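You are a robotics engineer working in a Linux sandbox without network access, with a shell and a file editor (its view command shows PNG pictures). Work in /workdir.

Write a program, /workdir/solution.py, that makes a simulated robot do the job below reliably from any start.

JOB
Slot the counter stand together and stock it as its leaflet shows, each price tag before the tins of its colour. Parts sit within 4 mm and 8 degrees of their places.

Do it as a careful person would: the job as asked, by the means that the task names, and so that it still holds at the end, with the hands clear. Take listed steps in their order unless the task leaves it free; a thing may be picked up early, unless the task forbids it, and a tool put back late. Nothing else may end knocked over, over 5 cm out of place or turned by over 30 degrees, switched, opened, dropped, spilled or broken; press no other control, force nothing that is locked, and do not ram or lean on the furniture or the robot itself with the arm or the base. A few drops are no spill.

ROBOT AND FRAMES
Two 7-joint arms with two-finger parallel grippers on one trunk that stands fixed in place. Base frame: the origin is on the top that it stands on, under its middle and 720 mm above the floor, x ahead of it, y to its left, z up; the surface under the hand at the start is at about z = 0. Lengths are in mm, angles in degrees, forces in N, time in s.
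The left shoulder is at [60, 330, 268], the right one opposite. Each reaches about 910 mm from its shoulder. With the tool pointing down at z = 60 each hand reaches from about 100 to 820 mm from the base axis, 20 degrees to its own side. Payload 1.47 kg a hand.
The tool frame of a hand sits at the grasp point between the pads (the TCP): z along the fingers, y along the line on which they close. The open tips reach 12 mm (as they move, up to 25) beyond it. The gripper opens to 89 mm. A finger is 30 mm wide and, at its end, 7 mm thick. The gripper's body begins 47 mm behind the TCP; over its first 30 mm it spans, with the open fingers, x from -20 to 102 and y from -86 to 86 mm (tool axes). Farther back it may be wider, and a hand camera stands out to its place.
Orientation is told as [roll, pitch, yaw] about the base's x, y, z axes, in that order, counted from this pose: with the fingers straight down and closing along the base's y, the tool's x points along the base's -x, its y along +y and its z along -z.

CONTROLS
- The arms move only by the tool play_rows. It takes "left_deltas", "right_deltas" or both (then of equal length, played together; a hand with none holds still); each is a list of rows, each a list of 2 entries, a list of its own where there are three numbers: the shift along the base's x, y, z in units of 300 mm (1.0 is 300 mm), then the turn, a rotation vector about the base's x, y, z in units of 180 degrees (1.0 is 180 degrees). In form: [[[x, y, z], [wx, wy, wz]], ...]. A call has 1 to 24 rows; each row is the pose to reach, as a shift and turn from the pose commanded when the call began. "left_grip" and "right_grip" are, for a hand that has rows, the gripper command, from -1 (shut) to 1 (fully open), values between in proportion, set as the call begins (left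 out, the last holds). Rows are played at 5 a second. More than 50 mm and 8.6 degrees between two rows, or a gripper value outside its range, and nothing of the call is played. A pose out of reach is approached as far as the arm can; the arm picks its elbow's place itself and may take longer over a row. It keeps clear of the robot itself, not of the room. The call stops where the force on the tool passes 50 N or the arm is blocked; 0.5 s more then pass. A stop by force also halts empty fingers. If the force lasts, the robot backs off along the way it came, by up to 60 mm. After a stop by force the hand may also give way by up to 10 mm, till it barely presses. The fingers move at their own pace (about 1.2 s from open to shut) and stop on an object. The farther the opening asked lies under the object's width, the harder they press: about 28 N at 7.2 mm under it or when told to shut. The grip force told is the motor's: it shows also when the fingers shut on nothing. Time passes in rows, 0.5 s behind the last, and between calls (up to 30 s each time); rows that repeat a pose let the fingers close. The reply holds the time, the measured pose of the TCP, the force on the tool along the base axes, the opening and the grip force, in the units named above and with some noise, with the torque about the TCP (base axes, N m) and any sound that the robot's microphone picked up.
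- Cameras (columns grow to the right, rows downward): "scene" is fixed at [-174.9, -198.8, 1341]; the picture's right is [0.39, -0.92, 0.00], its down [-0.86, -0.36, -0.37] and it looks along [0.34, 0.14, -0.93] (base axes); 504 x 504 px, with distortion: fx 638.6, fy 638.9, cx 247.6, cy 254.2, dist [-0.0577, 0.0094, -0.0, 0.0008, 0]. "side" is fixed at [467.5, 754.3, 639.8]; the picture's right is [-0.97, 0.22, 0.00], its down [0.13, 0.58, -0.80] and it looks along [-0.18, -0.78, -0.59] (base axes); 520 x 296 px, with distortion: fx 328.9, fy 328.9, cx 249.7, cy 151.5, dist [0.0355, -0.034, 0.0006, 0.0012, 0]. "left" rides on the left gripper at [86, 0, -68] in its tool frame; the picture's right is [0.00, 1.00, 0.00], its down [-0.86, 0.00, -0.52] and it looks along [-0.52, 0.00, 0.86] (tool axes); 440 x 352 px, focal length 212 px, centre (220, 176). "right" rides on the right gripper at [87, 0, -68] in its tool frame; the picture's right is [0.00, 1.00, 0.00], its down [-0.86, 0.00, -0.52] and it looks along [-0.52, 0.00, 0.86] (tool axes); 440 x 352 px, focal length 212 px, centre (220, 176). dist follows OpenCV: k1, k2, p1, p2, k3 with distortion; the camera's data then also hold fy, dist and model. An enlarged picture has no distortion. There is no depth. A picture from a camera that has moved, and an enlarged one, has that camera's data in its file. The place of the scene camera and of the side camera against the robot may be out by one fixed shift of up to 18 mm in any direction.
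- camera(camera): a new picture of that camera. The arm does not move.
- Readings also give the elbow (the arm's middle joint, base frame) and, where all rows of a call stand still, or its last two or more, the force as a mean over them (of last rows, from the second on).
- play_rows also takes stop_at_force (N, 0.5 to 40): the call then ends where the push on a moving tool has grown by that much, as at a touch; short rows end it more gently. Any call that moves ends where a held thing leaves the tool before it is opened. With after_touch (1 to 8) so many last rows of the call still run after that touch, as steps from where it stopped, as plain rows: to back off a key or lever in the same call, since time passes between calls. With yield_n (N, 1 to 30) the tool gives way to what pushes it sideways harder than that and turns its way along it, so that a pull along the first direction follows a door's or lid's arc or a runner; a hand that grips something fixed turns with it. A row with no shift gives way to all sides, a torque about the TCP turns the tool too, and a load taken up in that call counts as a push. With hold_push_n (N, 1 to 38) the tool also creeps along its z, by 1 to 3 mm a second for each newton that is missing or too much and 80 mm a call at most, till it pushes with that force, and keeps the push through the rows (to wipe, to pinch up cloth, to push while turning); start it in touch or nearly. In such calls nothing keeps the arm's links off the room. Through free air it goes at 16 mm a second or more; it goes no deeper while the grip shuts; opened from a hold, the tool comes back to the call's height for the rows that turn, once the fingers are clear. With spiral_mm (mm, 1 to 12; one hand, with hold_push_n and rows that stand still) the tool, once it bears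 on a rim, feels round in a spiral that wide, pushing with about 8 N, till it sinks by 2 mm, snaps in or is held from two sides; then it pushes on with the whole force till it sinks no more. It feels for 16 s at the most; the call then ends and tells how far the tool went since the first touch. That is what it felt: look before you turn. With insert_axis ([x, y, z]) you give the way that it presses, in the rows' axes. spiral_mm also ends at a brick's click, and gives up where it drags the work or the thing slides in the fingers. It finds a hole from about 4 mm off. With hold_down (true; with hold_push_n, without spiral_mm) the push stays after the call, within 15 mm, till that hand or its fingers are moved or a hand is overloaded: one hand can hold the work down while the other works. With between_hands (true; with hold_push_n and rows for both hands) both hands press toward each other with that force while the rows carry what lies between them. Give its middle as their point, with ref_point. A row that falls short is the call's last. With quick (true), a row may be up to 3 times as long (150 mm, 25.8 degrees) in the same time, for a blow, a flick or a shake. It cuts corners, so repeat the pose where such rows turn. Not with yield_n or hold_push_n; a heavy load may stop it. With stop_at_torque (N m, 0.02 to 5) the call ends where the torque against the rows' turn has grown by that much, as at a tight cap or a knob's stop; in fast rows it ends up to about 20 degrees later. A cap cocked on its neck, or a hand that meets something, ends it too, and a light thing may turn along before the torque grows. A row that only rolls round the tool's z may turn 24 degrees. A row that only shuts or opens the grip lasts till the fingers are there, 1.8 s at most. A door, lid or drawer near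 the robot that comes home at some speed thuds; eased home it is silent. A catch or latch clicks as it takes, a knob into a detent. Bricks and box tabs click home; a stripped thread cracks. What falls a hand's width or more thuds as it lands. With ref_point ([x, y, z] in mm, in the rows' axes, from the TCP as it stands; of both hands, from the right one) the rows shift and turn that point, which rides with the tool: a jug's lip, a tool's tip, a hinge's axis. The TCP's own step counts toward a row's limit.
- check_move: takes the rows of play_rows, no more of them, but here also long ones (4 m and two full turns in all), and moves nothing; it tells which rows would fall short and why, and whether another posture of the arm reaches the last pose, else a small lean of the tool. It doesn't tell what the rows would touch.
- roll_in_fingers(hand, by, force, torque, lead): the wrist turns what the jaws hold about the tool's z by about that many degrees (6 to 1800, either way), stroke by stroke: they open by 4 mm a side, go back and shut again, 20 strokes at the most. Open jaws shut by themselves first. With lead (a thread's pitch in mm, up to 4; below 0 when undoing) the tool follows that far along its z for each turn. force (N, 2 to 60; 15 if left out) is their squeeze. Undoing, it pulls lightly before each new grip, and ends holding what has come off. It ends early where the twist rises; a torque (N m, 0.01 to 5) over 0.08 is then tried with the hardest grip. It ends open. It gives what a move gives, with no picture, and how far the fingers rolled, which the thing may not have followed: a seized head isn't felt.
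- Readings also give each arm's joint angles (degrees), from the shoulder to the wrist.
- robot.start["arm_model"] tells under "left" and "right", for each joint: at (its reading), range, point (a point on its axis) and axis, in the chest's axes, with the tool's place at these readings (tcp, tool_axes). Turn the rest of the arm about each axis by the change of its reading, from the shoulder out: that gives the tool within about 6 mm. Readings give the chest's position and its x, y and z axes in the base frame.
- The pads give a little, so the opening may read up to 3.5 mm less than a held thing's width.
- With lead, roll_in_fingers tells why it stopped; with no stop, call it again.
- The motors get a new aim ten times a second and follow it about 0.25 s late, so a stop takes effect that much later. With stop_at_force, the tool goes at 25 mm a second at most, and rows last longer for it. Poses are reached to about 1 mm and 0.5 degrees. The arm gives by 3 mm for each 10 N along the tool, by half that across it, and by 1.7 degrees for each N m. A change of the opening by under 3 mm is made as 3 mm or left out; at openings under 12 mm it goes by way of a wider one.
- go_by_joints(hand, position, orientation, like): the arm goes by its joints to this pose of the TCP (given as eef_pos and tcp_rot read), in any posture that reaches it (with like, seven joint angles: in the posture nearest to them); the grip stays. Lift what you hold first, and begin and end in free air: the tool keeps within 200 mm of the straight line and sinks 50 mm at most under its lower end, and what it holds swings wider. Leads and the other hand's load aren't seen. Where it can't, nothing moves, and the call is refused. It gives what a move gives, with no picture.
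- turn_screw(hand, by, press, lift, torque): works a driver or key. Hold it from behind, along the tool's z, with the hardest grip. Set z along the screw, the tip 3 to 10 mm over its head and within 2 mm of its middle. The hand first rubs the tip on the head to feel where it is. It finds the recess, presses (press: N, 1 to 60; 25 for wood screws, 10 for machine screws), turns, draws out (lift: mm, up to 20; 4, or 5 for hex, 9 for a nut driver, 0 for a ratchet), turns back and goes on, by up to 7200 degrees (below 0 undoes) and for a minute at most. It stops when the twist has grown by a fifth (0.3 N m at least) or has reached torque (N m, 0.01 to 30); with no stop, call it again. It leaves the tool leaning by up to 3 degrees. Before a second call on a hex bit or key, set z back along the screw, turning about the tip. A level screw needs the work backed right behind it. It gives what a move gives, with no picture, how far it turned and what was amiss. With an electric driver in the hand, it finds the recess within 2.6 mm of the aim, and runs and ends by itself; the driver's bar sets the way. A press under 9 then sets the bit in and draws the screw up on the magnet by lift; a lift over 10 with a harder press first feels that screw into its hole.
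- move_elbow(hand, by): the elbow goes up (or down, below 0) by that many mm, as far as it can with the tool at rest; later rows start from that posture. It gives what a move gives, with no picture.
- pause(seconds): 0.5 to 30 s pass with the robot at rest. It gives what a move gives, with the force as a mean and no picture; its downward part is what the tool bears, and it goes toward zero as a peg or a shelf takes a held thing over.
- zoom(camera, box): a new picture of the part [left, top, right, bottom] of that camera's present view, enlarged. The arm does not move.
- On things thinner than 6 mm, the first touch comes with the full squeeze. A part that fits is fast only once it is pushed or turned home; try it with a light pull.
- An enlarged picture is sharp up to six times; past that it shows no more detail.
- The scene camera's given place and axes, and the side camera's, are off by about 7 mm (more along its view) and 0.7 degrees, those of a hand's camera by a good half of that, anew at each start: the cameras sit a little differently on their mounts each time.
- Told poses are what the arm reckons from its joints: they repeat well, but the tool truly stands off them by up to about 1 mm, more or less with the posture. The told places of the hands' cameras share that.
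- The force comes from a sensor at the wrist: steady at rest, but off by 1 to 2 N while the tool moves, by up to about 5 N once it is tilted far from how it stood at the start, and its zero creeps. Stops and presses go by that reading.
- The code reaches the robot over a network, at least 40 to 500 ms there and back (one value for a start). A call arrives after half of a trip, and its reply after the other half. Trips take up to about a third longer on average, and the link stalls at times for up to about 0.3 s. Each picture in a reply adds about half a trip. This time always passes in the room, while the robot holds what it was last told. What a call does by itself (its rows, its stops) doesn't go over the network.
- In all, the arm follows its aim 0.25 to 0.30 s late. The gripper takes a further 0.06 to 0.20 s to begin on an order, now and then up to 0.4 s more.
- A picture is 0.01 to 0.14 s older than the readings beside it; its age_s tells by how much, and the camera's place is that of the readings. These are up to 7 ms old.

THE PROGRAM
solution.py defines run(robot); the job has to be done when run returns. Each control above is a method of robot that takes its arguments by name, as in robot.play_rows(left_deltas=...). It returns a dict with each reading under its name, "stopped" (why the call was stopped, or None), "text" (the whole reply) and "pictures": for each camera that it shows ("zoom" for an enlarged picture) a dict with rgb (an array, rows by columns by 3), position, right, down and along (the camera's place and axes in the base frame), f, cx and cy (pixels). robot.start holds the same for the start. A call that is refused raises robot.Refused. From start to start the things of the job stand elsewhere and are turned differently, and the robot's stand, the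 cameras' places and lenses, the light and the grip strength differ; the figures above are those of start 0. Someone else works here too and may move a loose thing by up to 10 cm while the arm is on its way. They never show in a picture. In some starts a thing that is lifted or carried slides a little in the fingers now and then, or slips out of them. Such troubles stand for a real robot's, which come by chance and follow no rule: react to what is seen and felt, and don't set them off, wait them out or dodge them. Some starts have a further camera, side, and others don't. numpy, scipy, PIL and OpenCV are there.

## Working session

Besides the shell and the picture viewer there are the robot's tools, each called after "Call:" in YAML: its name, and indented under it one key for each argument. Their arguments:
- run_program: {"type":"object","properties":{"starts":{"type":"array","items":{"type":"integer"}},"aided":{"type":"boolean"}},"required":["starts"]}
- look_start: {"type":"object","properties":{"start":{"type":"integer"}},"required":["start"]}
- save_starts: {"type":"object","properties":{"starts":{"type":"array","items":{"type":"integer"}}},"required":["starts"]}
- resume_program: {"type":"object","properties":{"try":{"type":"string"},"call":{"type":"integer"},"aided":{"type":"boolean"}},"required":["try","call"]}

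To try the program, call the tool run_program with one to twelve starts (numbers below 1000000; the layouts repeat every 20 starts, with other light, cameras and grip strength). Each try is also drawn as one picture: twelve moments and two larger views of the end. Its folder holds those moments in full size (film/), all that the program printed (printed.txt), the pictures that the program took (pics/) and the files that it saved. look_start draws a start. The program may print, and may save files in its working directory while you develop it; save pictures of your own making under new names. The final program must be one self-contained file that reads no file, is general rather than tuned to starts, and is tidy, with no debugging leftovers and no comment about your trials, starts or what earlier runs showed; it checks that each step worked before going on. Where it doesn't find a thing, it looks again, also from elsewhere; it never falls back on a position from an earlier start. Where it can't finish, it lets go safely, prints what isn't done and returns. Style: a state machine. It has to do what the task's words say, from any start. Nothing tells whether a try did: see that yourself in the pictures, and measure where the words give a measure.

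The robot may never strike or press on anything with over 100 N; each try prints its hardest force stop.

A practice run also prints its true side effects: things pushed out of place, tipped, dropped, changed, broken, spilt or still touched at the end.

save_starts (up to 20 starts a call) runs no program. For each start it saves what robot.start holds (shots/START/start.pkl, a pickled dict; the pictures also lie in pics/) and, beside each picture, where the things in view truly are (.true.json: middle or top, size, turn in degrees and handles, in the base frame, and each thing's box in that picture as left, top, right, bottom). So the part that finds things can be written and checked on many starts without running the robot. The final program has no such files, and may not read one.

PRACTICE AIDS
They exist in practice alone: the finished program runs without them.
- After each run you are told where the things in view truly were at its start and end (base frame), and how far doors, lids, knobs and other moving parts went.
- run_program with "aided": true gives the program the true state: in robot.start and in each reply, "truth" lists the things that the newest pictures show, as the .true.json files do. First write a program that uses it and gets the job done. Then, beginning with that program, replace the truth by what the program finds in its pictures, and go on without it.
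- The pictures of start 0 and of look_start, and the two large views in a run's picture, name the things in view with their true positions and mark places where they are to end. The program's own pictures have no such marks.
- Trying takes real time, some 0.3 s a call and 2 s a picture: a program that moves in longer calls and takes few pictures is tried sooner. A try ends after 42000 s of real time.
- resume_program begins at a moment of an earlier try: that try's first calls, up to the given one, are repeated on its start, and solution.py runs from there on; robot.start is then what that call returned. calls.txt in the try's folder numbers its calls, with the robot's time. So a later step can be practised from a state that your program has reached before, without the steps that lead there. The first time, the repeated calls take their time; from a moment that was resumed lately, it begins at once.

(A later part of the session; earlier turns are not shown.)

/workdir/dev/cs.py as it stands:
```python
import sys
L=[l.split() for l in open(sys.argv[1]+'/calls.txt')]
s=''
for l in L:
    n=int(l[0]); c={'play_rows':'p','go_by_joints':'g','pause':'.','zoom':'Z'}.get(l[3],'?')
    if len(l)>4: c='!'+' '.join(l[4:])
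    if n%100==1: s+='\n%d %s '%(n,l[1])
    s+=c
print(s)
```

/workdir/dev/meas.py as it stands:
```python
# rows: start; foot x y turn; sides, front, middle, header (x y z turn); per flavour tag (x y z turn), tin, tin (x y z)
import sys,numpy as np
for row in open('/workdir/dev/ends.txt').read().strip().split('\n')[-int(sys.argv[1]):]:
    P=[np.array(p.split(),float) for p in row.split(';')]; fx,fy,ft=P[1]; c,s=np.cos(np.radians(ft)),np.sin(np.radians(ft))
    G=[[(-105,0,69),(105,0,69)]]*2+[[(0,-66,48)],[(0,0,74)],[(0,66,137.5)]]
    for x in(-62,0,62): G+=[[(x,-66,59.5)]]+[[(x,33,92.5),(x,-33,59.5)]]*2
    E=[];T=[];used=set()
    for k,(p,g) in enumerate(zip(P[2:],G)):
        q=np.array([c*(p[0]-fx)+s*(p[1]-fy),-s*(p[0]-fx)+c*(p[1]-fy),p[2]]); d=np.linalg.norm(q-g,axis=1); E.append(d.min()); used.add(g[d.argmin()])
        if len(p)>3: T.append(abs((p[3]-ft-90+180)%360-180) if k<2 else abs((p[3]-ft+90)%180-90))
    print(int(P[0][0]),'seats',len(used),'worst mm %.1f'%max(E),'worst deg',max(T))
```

```bash
cd /workdir; cat >> dev/ends.txt <<'E'
512;334 -34 -1;230 -32 69 89;440 -37 69 89;333 -100 48 -1;335 -34 74 -1;337 32 138 -1;269 -99 60 179;271 -66 60;273 0 93;332 -100 60 -2;333 -67 60;336 -1 93;394 -101 60 -1;398 -2 93;395 -69 60
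516;357 47 104;382 -53 69 -166;331 150 69 -166;421 64 48 104;357 48 74 104;292 33 138 104;436 3 60 -76;403 -5 60;339 -20 93;421 64 60 -75;388 55 60;324 39 93;406 123 60 104;310 99 93;374 116 60
617;328 10 -94;335 113 69 -4;321 -96 69 -4;263 14 48 -94;328 9 74 -94;394 3 138 -94;267 77 60 86;366 70 93;300 74 60;263 15 60 -94;295 12 60;360 7 93;258 -47 60 86;357 -54 93;292 -49 60
E
python3 dev/meas.py 3
```

```text
512 seats 14 worst mm 1.9 worst deg 1.0
516 seats 14 worst mm 2.2 worst deg 1.0
617 seats 14 worst mm 2.5 worst deg 0.0
```

Call:
run_program:
  starts: [602,610,615]

```text
start 602: the program ran to its end; ended at 1836 s after 1301 calls; force stops 0; side effects: none; picture: runs/082_start602/film.png
truly, at the start (base frame, mm): stand foot middle [221.0, 92.0, 27.0], turned -30.0 degrees; sloping side board middle [266.0, 401.0, 65.0], turned -91.0 degrees; sloping side board middle [310.0, 400.0, 65.0], turned -91.0 degrees; low front board middle [178.0, 403.0, 28.0], turned -91.0 degrees; middle board middle [222.0, 402.0, 32.0], turned -91.0 degrees; header board middle [354.0, 400.0, 86.0], turned -91.0 degrees; strawberry price tag middle [170.0, -256.0, 26.0], turned -90.0 degrees; strawberry wafer tin middle [237.0, -180.0, 52.0], turned -90.0 degrees; strawberry wafer tin middle [312.0, -256.0, 52.0], turned -90.0 degrees; pandan price tag middle [170.0, -104.0, 26.0], turned -90.0 degrees; pandan wafer tin middle [237.0, -256.0, 52.0], turned -90.0 degrees; pandan wafer tin middle [312.0, -104.0, 52.0], turned -90.0 degrees; vanilla price tag middle [170.0, -180.0, 26.0], turned -90.0 degrees; vanilla wafer tin middle [237.0, -104.0, 52.0], turned -90.0 degrees; vanilla wafer tin middle [312.0, -180.0, 52.0], turned -90.0 degrees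; counter stand leaflet middle [542.0, 247.0, 133.0], turned -82.0 degrees
truly, at the end (base frame, mm): stand foot middle [221.0, 92.0, 27.0], turned -30.0 degrees; sloping side board middle [131.0, 145.0, 69.0], turned 60.0 degrees; sloping side board middle [311.0, 39.0, 69.0], turned 59.0 degrees; low front board middle [188.0, 35.0, 48.0], turned 149.0 degrees; middle board middle [221.0, 92.0, 74.0], turned 150.0 degrees; header board middle [255.0, 149.0, 138.0], turned -30.0 degrees; strawberry price tag middle [134.0, 67.0, 60.0], turned -31.0 degrees; strawberry wafer tin middle [184.0, 152.0, 93.0], turned -30.0 degrees; strawberry wafer tin middle [151.0, 95.0, 60.0], turned 7.0 degrees; pandan price tag middle [186.0, 36.0, 60.0], turned -30.0 degrees; pandan wafer tin middle [205.0, 63.0, 60.0], turned -13.0 degrees; pandan wafer tin middle [238.0, 120.0, 93.0], turned -38.0 degrees; vanilla price tag middle [242.0, 3.0, 60.0], turned -30.0 degrees; vanilla wafer tin middle [290.0, 89.0, 93.0], turned -30.0 degrees; vanilla wafer tin middle [257.0, 32.0, 60.0], turned -31.0 degrees; left full carton flap middle [184.0, -605.0, 402.0], turned to 243.0 degrees (shut 0.0, open 190.0)
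truly, parts that move: cardboard liner flap turns from 0 (shut) to 93 (open) degrees: 93 at the start, 93 to 93 on the way, 93 at the end; left full carton flap turns from 0 (shut) to 190 (open) degrees: 243 at the start, 243 to 243 on the way, 243 at the end
The stand is built and stocked.

start 610: the program ran to its end; ended at 2658 s after 1749 calls; force stops 0; side effects: none; picture: runs/082_start610/film.png
truly, at the start (base frame, mm): stand foot middle [352.0, 2.0, 27.0], turned -180.0 degrees; sloping side board middle [315.0, 290.0, 65.0], turned -90.0 degrees; sloping side board middle [359.0, 290.0, 65.0], turned -90.0 degrees; low front board middle [227.0, 290.0, 28.0], turned -90.0 degrees; middle board middle [271.0, 290.0, 32.0], turned -90.0 degrees; header board middle [403.0, 290.0, 86.0], turned -90.0 degrees; strawberry price tag middle [204.0, -291.0, 18.0], turned 91.0 degrees; strawberry wafer tin middle [287.0, -280.0, 52.0], turned -90.0 degrees; strawberry wafer tin middle [362.0, -356.0, 52.0], turned -90.0 degrees; pandan price tag middle [306.0, -137.0, 5.0], turned 174.0 degrees; pandan wafer tin middle [287.0, -356.0, 52.0], turned -90.0 degrees; pandan wafer tin middle [362.0, -204.0, 52.0], turned -90.0 degrees; vanilla price tag middle [238.0, -292.0, 18.0], turned 91.0 degrees; vanilla wafer tin middle [287.0, -204.0, 52.0], turned -90.0 degrees; vanilla wafer tin middle [362.0, -280.0, 52.0], turned -90.0 degrees; strawberry wafer multipack middle [501.0, -406.0, 257.0], turned 87.0 degrees
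truly, at the end (base frame, mm): stand foot middle [352.0, 2.0, 27.0], turned -180.0 degrees; sloping side board middle [456.0, 3.0, 69.0], turned -90.0 degrees; sloping side board middle [246.0, 1.0, 69.0], turned -90.0 degrees; low front board middle [351.0, 68.0, 48.0], turned -180.0 degrees; middle board middle [351.0, 2.0, 74.0], turned -180.0 degrees; header board middle [351.0, -64.0, 138.0], turned -179.0 degrees; strawberry price tag middle [413.0, 68.0, 60.0], turned -180.0 degrees; strawberry wafer tin middle [413.0, -31.0, 93.0], turned 164.0 degrees; strawberry wafer tin middle [414.0, 36.0, 60.0], turned -143.0 degrees; pandan price tag middle [352.0, 68.0, 60.0], turned 0.0 degrees; pandan wafer tin middle [352.0, 34.0, 60.0], turned 180.0 degrees; pandan wafer tin middle [352.0, -31.0, 93.0], turned -180.0 degrees; vanilla price tag middle [290.0, 67.0, 60.0], turned -179.0 degrees; vanilla wafer tin middle [290.0, -32.0, 93.0], turned 179.0 degrees; vanilla wafer tin middle [290.0, 34.0, 60.0], turned -180.0 degrees; left full carton flap middle [234.0, -705.0, 402.0], turned to 243.0 degrees (shut 0.0, open 190.0)
truly, parts that move: left full carton flap turns from 0 (shut) to 190 (open) degrees: 243 at the start, 243 to 243 on the way, 243 at the end; cardboard liner flap turns from 0 (shut) to 93 (open) degrees: 93 at the start, 93 to 93 on the way, 93 at the end
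Setback: a pose is out of the right arm's reach.
Setback: a pose is out of the right arm's reach.
The stand is built and stocked.

start 615: the program ran to its end; ended at 2066 s after 1471 calls; force stops 0; side effects: none; picture: runs/082_start615/film.png
truly, at the start (base frame, mm): stand foot middle [281.0, 3.0, 27.0], turned 174.0 degrees; sloping side board middle [315.0, 290.0, 65.0], turned -90.0 degrees; sloping side board middle [359.0, 290.0, 65.0], turned -90.0 degrees; low front board middle [227.0, 290.0, 28.0], turned -90.0 degrees; middle board middle [271.0, 290.0, 32.0], turned -90.0 degrees; header board middle [403.0, 290.0, 86.0], turned -90.0 degrees; strawberry price tag middle [220.0, -356.0, 26.0], turned -90.0 degrees; strawberry wafer tin middle [274.0, -273.0, 52.0], turned 51.0 degrees; strawberry wafer tin middle [362.0, -356.0, 52.0], turned -90.0 degrees; pandan price tag middle [220.0, -204.0, 26.0], turned -90.0 degrees; pandan wafer tin middle [287.0, -356.0, 52.0], turned -90.0 degrees; pandan wafer tin middle [362.0, -204.0, 52.0], turned -90.0 degrees; vanilla price tag middle [220.0, -280.0, 26.0], turned -90.0 degrees; vanilla wafer tin middle [287.0, -204.0, 52.0], turned -90.0 degrees; vanilla wafer tin middle [362.0, -280.0, 52.0], turned -90.0 degrees; left full carton flap middle [234.0, -705.0, 402.0], turned to 243.0 degrees (shut 0.0, open 190.0)
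truly, at the end (base frame, mm): stand foot middle [281.0, 3.0, 27.0], turned 173.0 degrees; sloping side board middle [384.0, -9.0, 69.0], turned -97.0 degrees; sloping side board middle [176.0, 15.0, 69.0], turned -97.0 degrees; low front board middle [288.0, 68.0, 49.0], turned 173.0 degrees; middle board middle [280.0, 3.0, 74.0], turned 174.0 degrees; header board middle [272.0, -63.0, 138.0], turned 174.0 degrees; strawberry price tag middle [349.0, 61.0, 60.0], turned 173.0 degrees; strawberry wafer tin middle [337.0, -38.0, 93.0], turned -13.0 degrees; strawberry wafer tin middle [346.0, 28.0, 60.0], turned -150.0 degrees; pandan price tag middle [290.0, 68.0, 61.0], turned 173.0 degrees; pandan wafer tin middle [285.0, 35.0, 60.0], turned -169.0 degrees; pandan wafer tin middle [276.0, -30.0, 93.0], turned 174.0 degrees; vanilla price tag middle [228.0, 75.0, 62.0], turned 173.0 degrees; vanilla wafer tin middle [215.0, -24.0, 93.0], turned 174.0 degrees; vanilla wafer tin middle [223.0, 43.0, 60.0], turned 167.0 degrees; strawberry wafer multipack middle [501.0, -406.0, 257.0], turned 87.0 degrees
truly, parts that move: left full carton flap turns from 0 (shut) to 190 (open) degrees: 243 at the start, 243 to 243 on the way, 243 at the end; cardboard liner flap turns from 0 (shut) to 93 (open) degrees: 93 at the start, 93 to 93 on the way, 93 at the end
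Setback: the side board slipped out of the fingers.
The stand is built and stocked.
```

```bash
cd /workdir; cat >> dev/ends.txt <<'E'
602;221 92 -30;131 145 69 60;311 39 69 59;188 35 48 149;221 92 74 150;255 149 138 -30;134 67 60 -31;184 152 93;151 95 60;186 36 60 -30;205 63 60;238 120 93;242 3 60 -30;290 89 93;257 32 60
610;352 2 -180;456 3 69 -90;246 1 69 -90;351 68 48 -180;351 2 74 -180;351 -64 138 -179;413 68 60 -180;413 -31 93;414 36 60;352 68 60 0;352 34 60;352 -31 93;290 67 60 -179;290 -32 93;290 34 60
615;281 3 173;384 -9 69 -97;176 15 69 -97;288 68 49 173;280 3 74 174;272 -63 138 174;349 61 60 173;337 -38 93;346 28 60;290 68 61 173;285 35 60;276 -30 93;228 75 62 173;215 -24 93;223 43 60
E
python3 dev/meas.py 12; cat dev/meas.py; md5sum solution.py dev/final_e.py; python3 - <<'E'
import cv2,numpy as np,glob,os
n=lambda f:int(os.path.basename(f).split('_')[0])
ims=[]
for d in sorted(glob.glob('runs/079_*')+glob.glob('runs/08[0-2]_*')):
    f=sorted(glob.glob(d+'/film/11_*.png'))[-1]
    im=cv2.imread(f); h,w=im.shape[:2]; im=cv2.resize(im[h//5:h*4//5,w//6:w*5//6],(420,380),interpolation=cv2.INTER_CUBIC); cv2.putText(im,d[-3:],(5,20),0,0.7,(0,0,255),2); ims.append(im)
cv2.imwrite('my/ends_e.png',np.vstack([np.hstack(ims[i:i+4]) for i in range(0,12,4)]))
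E
```

```text
501 seats 14 worst mm 1.6 worst deg 1.0
509 seats 14 worst mm 1.6 worst deg 0.0
519 seats 14 worst mm 2.1 worst deg 1.0
503 seats 14 worst mm 3.0 worst deg 0.0
504 seats 14 worst mm 2.2 worst deg 1.0
506 seats 14 worst mm 2.0 worst deg 0.0
512 seats 14 worst mm 1.9 worst deg 1.0
516 seats 14 worst mm 2.2 worst deg 1.0
617 seats 14 worst mm 2.5 worst deg 0.0
602 seats 14 worst mm 2.4 worst deg 1.0
610 seats 14 worst mm 1.4 worst deg 1.0
615 seats 14 worst mm 2.8 worst deg 1.0
# rows: start; foot x y turn; sides, front, middle, header (x y z turn); per flavour tag (x y z turn), tin, tin (x y z)
import sys,numpy as np
for row in open('/workdir/dev/ends.txt').read().strip().split('\n')[-int(sys.argv[1]):]:
    P=[np.array(p.split(),float) for p in row.split(';')]; fx,fy,ft=P[1]; c,s=np.cos(np.radians(ft)),np.sin(np.radians(ft))
    G=[[(-105,0,69),(105,0,69)]]*2+[[(0,-66,48)],[(0,0,74)],[(0,66,137.5)]]
    for x in(-62,0,62): G+=[[(x,-66,59.5)]]+[[(x,33,92.5),(x,-33,59.5)]]*2
    E=[];T=[];used=set()
    for k,(p,g) in enumerate(zip(P[2:],G)):
        q=np.array([c*(p[0]-fx)+s*(p[1]-fy),-s*(p[0]-fx)+c*(p[1]-fy),p[2]]); d=np.linalg.norm(q-g,axis=1); E.append(d.min()); used.add(g[d.argmin()])
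        if len(p)>3: T.append(abs((p[3]-ft-90+180)%360-180) if k<2 else abs((p[3]-ft+90)%180-90))
    print(int(P[0][0]),'seats',len(used),'worst mm %.1f'%max(E),'worst deg',max(T))
c978c2c8e8030110bd6ea88f517cf5dc  solution.py
c978c2c8e8030110bd6ea88f517cf5dc  dev/final_e.py
```

View /workdir/my/ends_e.png

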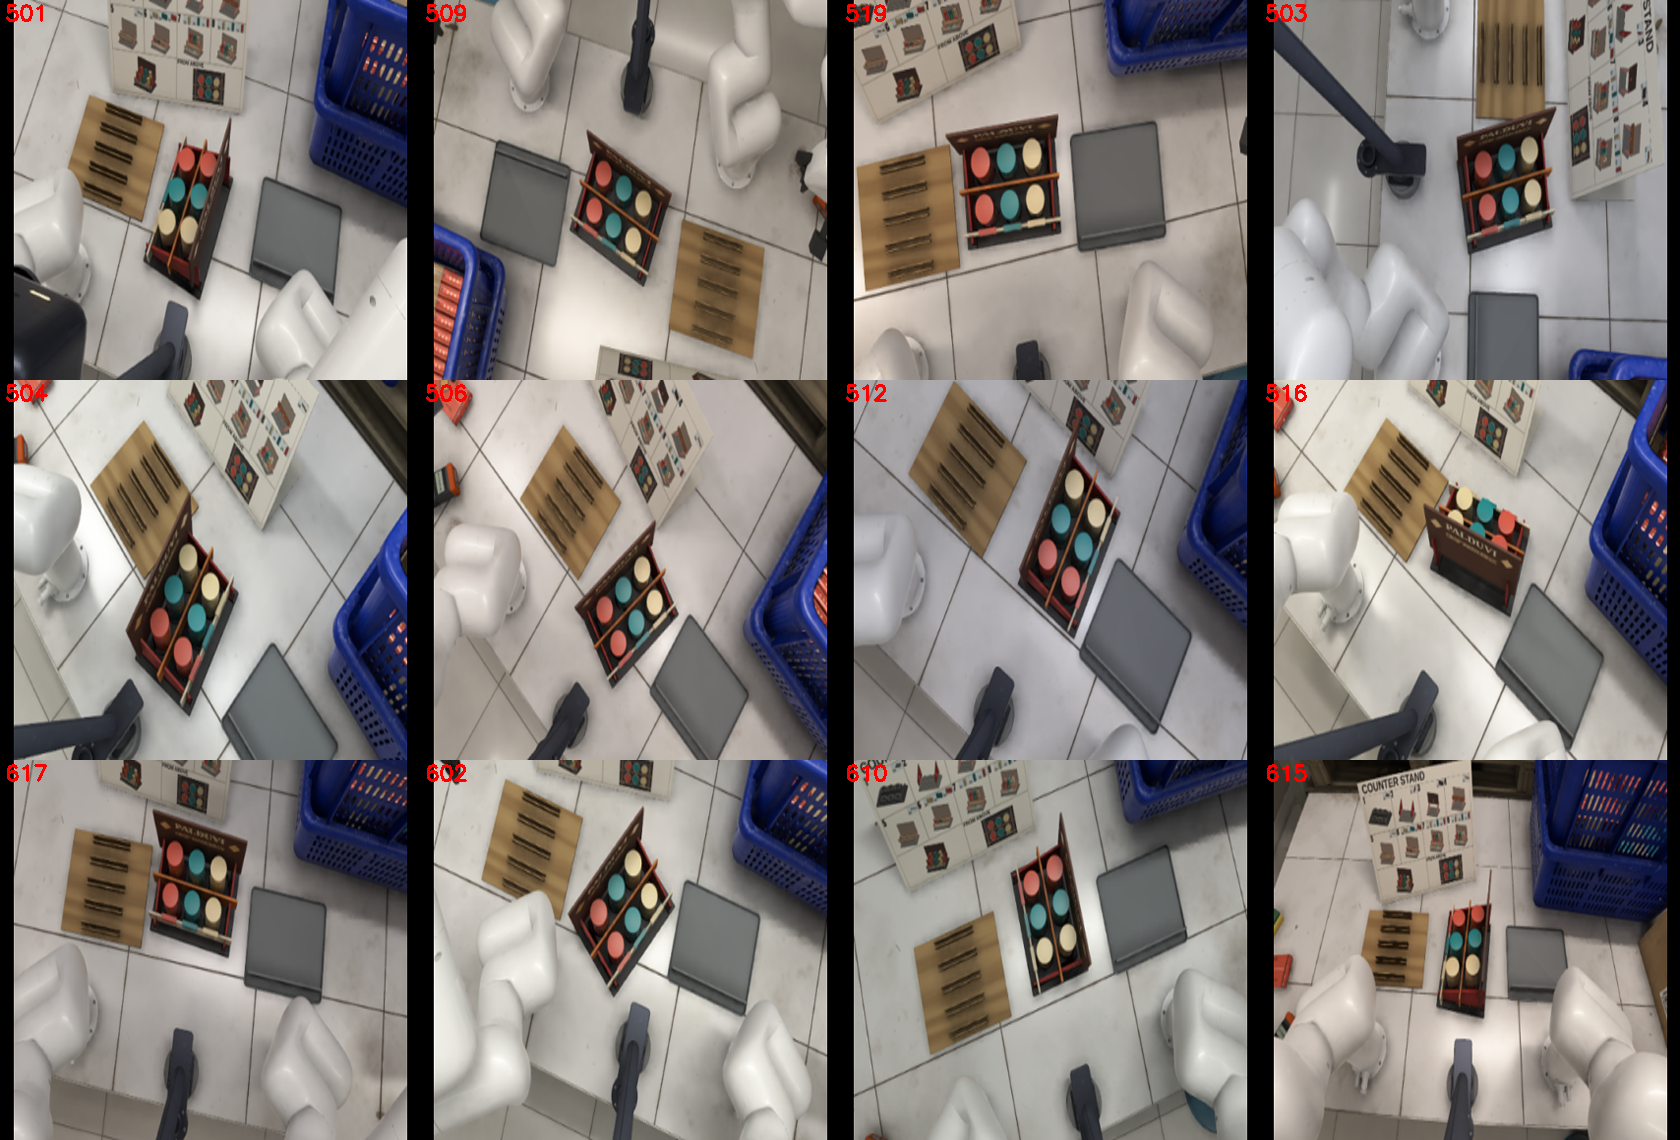

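```bash
cd /workdir; md5sum solution.py runs/079_start501/solution.py runs/082_start615/solution.py; python3 dev/cs.py runs/082_start615 | sed -n 3,6p; python3 - <<'E'
import cv2,numpy as np,glob,os
d='runs/082_start615/pics/'
n=lambda f:int(os.path.basename(f).split('_')[0])
fs=sorted([f for f in glob.glob(d+'*_zoom.png') if 195<=n(f)<=430],key=n)
print([n(f) for f in fs])
fs=fs[:40]
ims=[]
for f in fs:
    im=cv2.resize(cv2.imread(f),(220,176)); cv2.putText(im,str(n(f)),(5,20),0,0.6,(0,0,255),2); ims.append(im)
while len(ims)%8: ims.append(ims[0]*0)
cv2.imwrite('my/slip615.png',np.vstack([np.hstack(ims[i:i+8]) for i in range(0,len(ims),8)]))
E
```

```text
c978c2c8e8030110bd6ea88f517cf5dc  solution.py
c978c2c8e8030110bd6ea88f517cf5dc  runs/079_start501/solution.py
c978c2c8e8030110bd6ea88f517cf5dc  runs/082_start615/solution.py
101 117.7 g.ZZZZZZgggggggggggggggg.Zggg.ZZZZgggg.ZZZZgggg.ZZZZgggggg.ZZZZpggg.Z.Zpppppggggggggggggggggg.Zp.Zgg
201 282.9 gggg.Zppppp.Z.Zpgggg.Z.Zpppppppppp.Zpggg.Z.Zppppppgg.Zgggg.ZZggg.ZZZZgggg.ZZZZggggg.ZZZZpgggg.Z.Zppp
301 451.1 ppgggggggggggggg.Zp.Zgggggggggggggggg.Zppppp.Z.Zpggggggg.Z.Zpppppgggggggggg.Zp.Zggggggggggggggggggg.
401 578.9 Zgggggggg.Zppppppp.Zggg.Zppgggggggggggggggggggggggggg.Z.Zpppppggggggggg.Zp.Zggggggggg.Zppppp.Z.Zpggg
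[196, 198, 224, 227, 236, 244, 246, 254, 256, 269, 275, 278, 288, 295, 296, 301, 302, 303, 304, 311, 312, 313, 314, 321, 322, 323, 324, 332, 334, 356, 359, 378, 386, 388, 398, 400, 418, 421]
```

View /workdir/my/slip615.png

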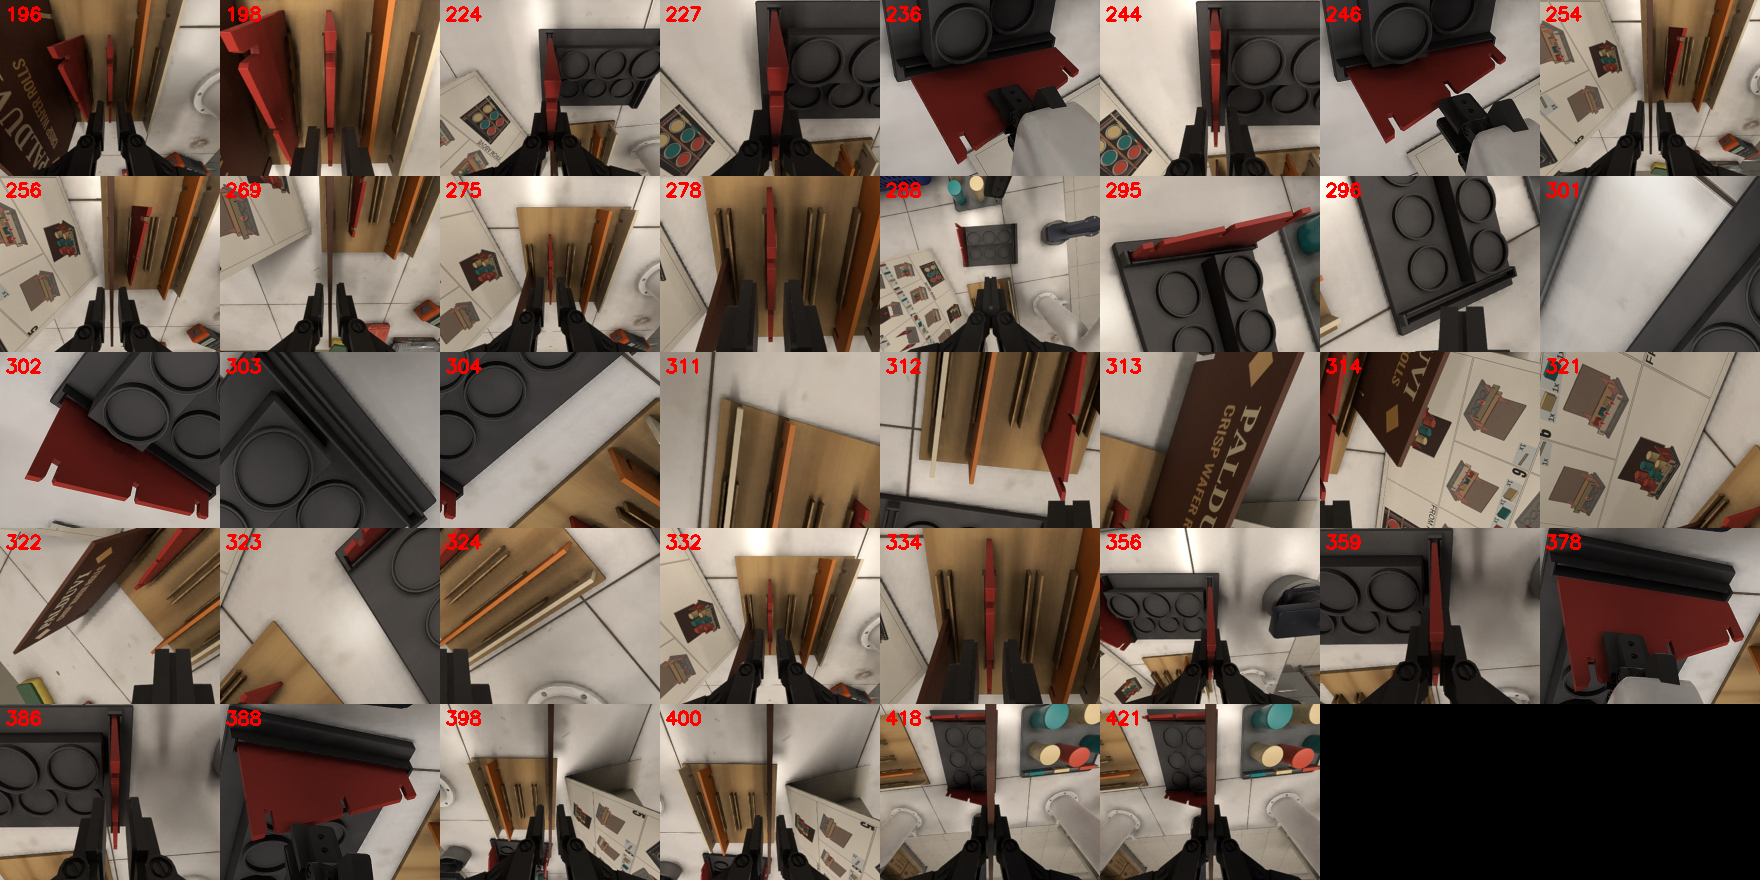

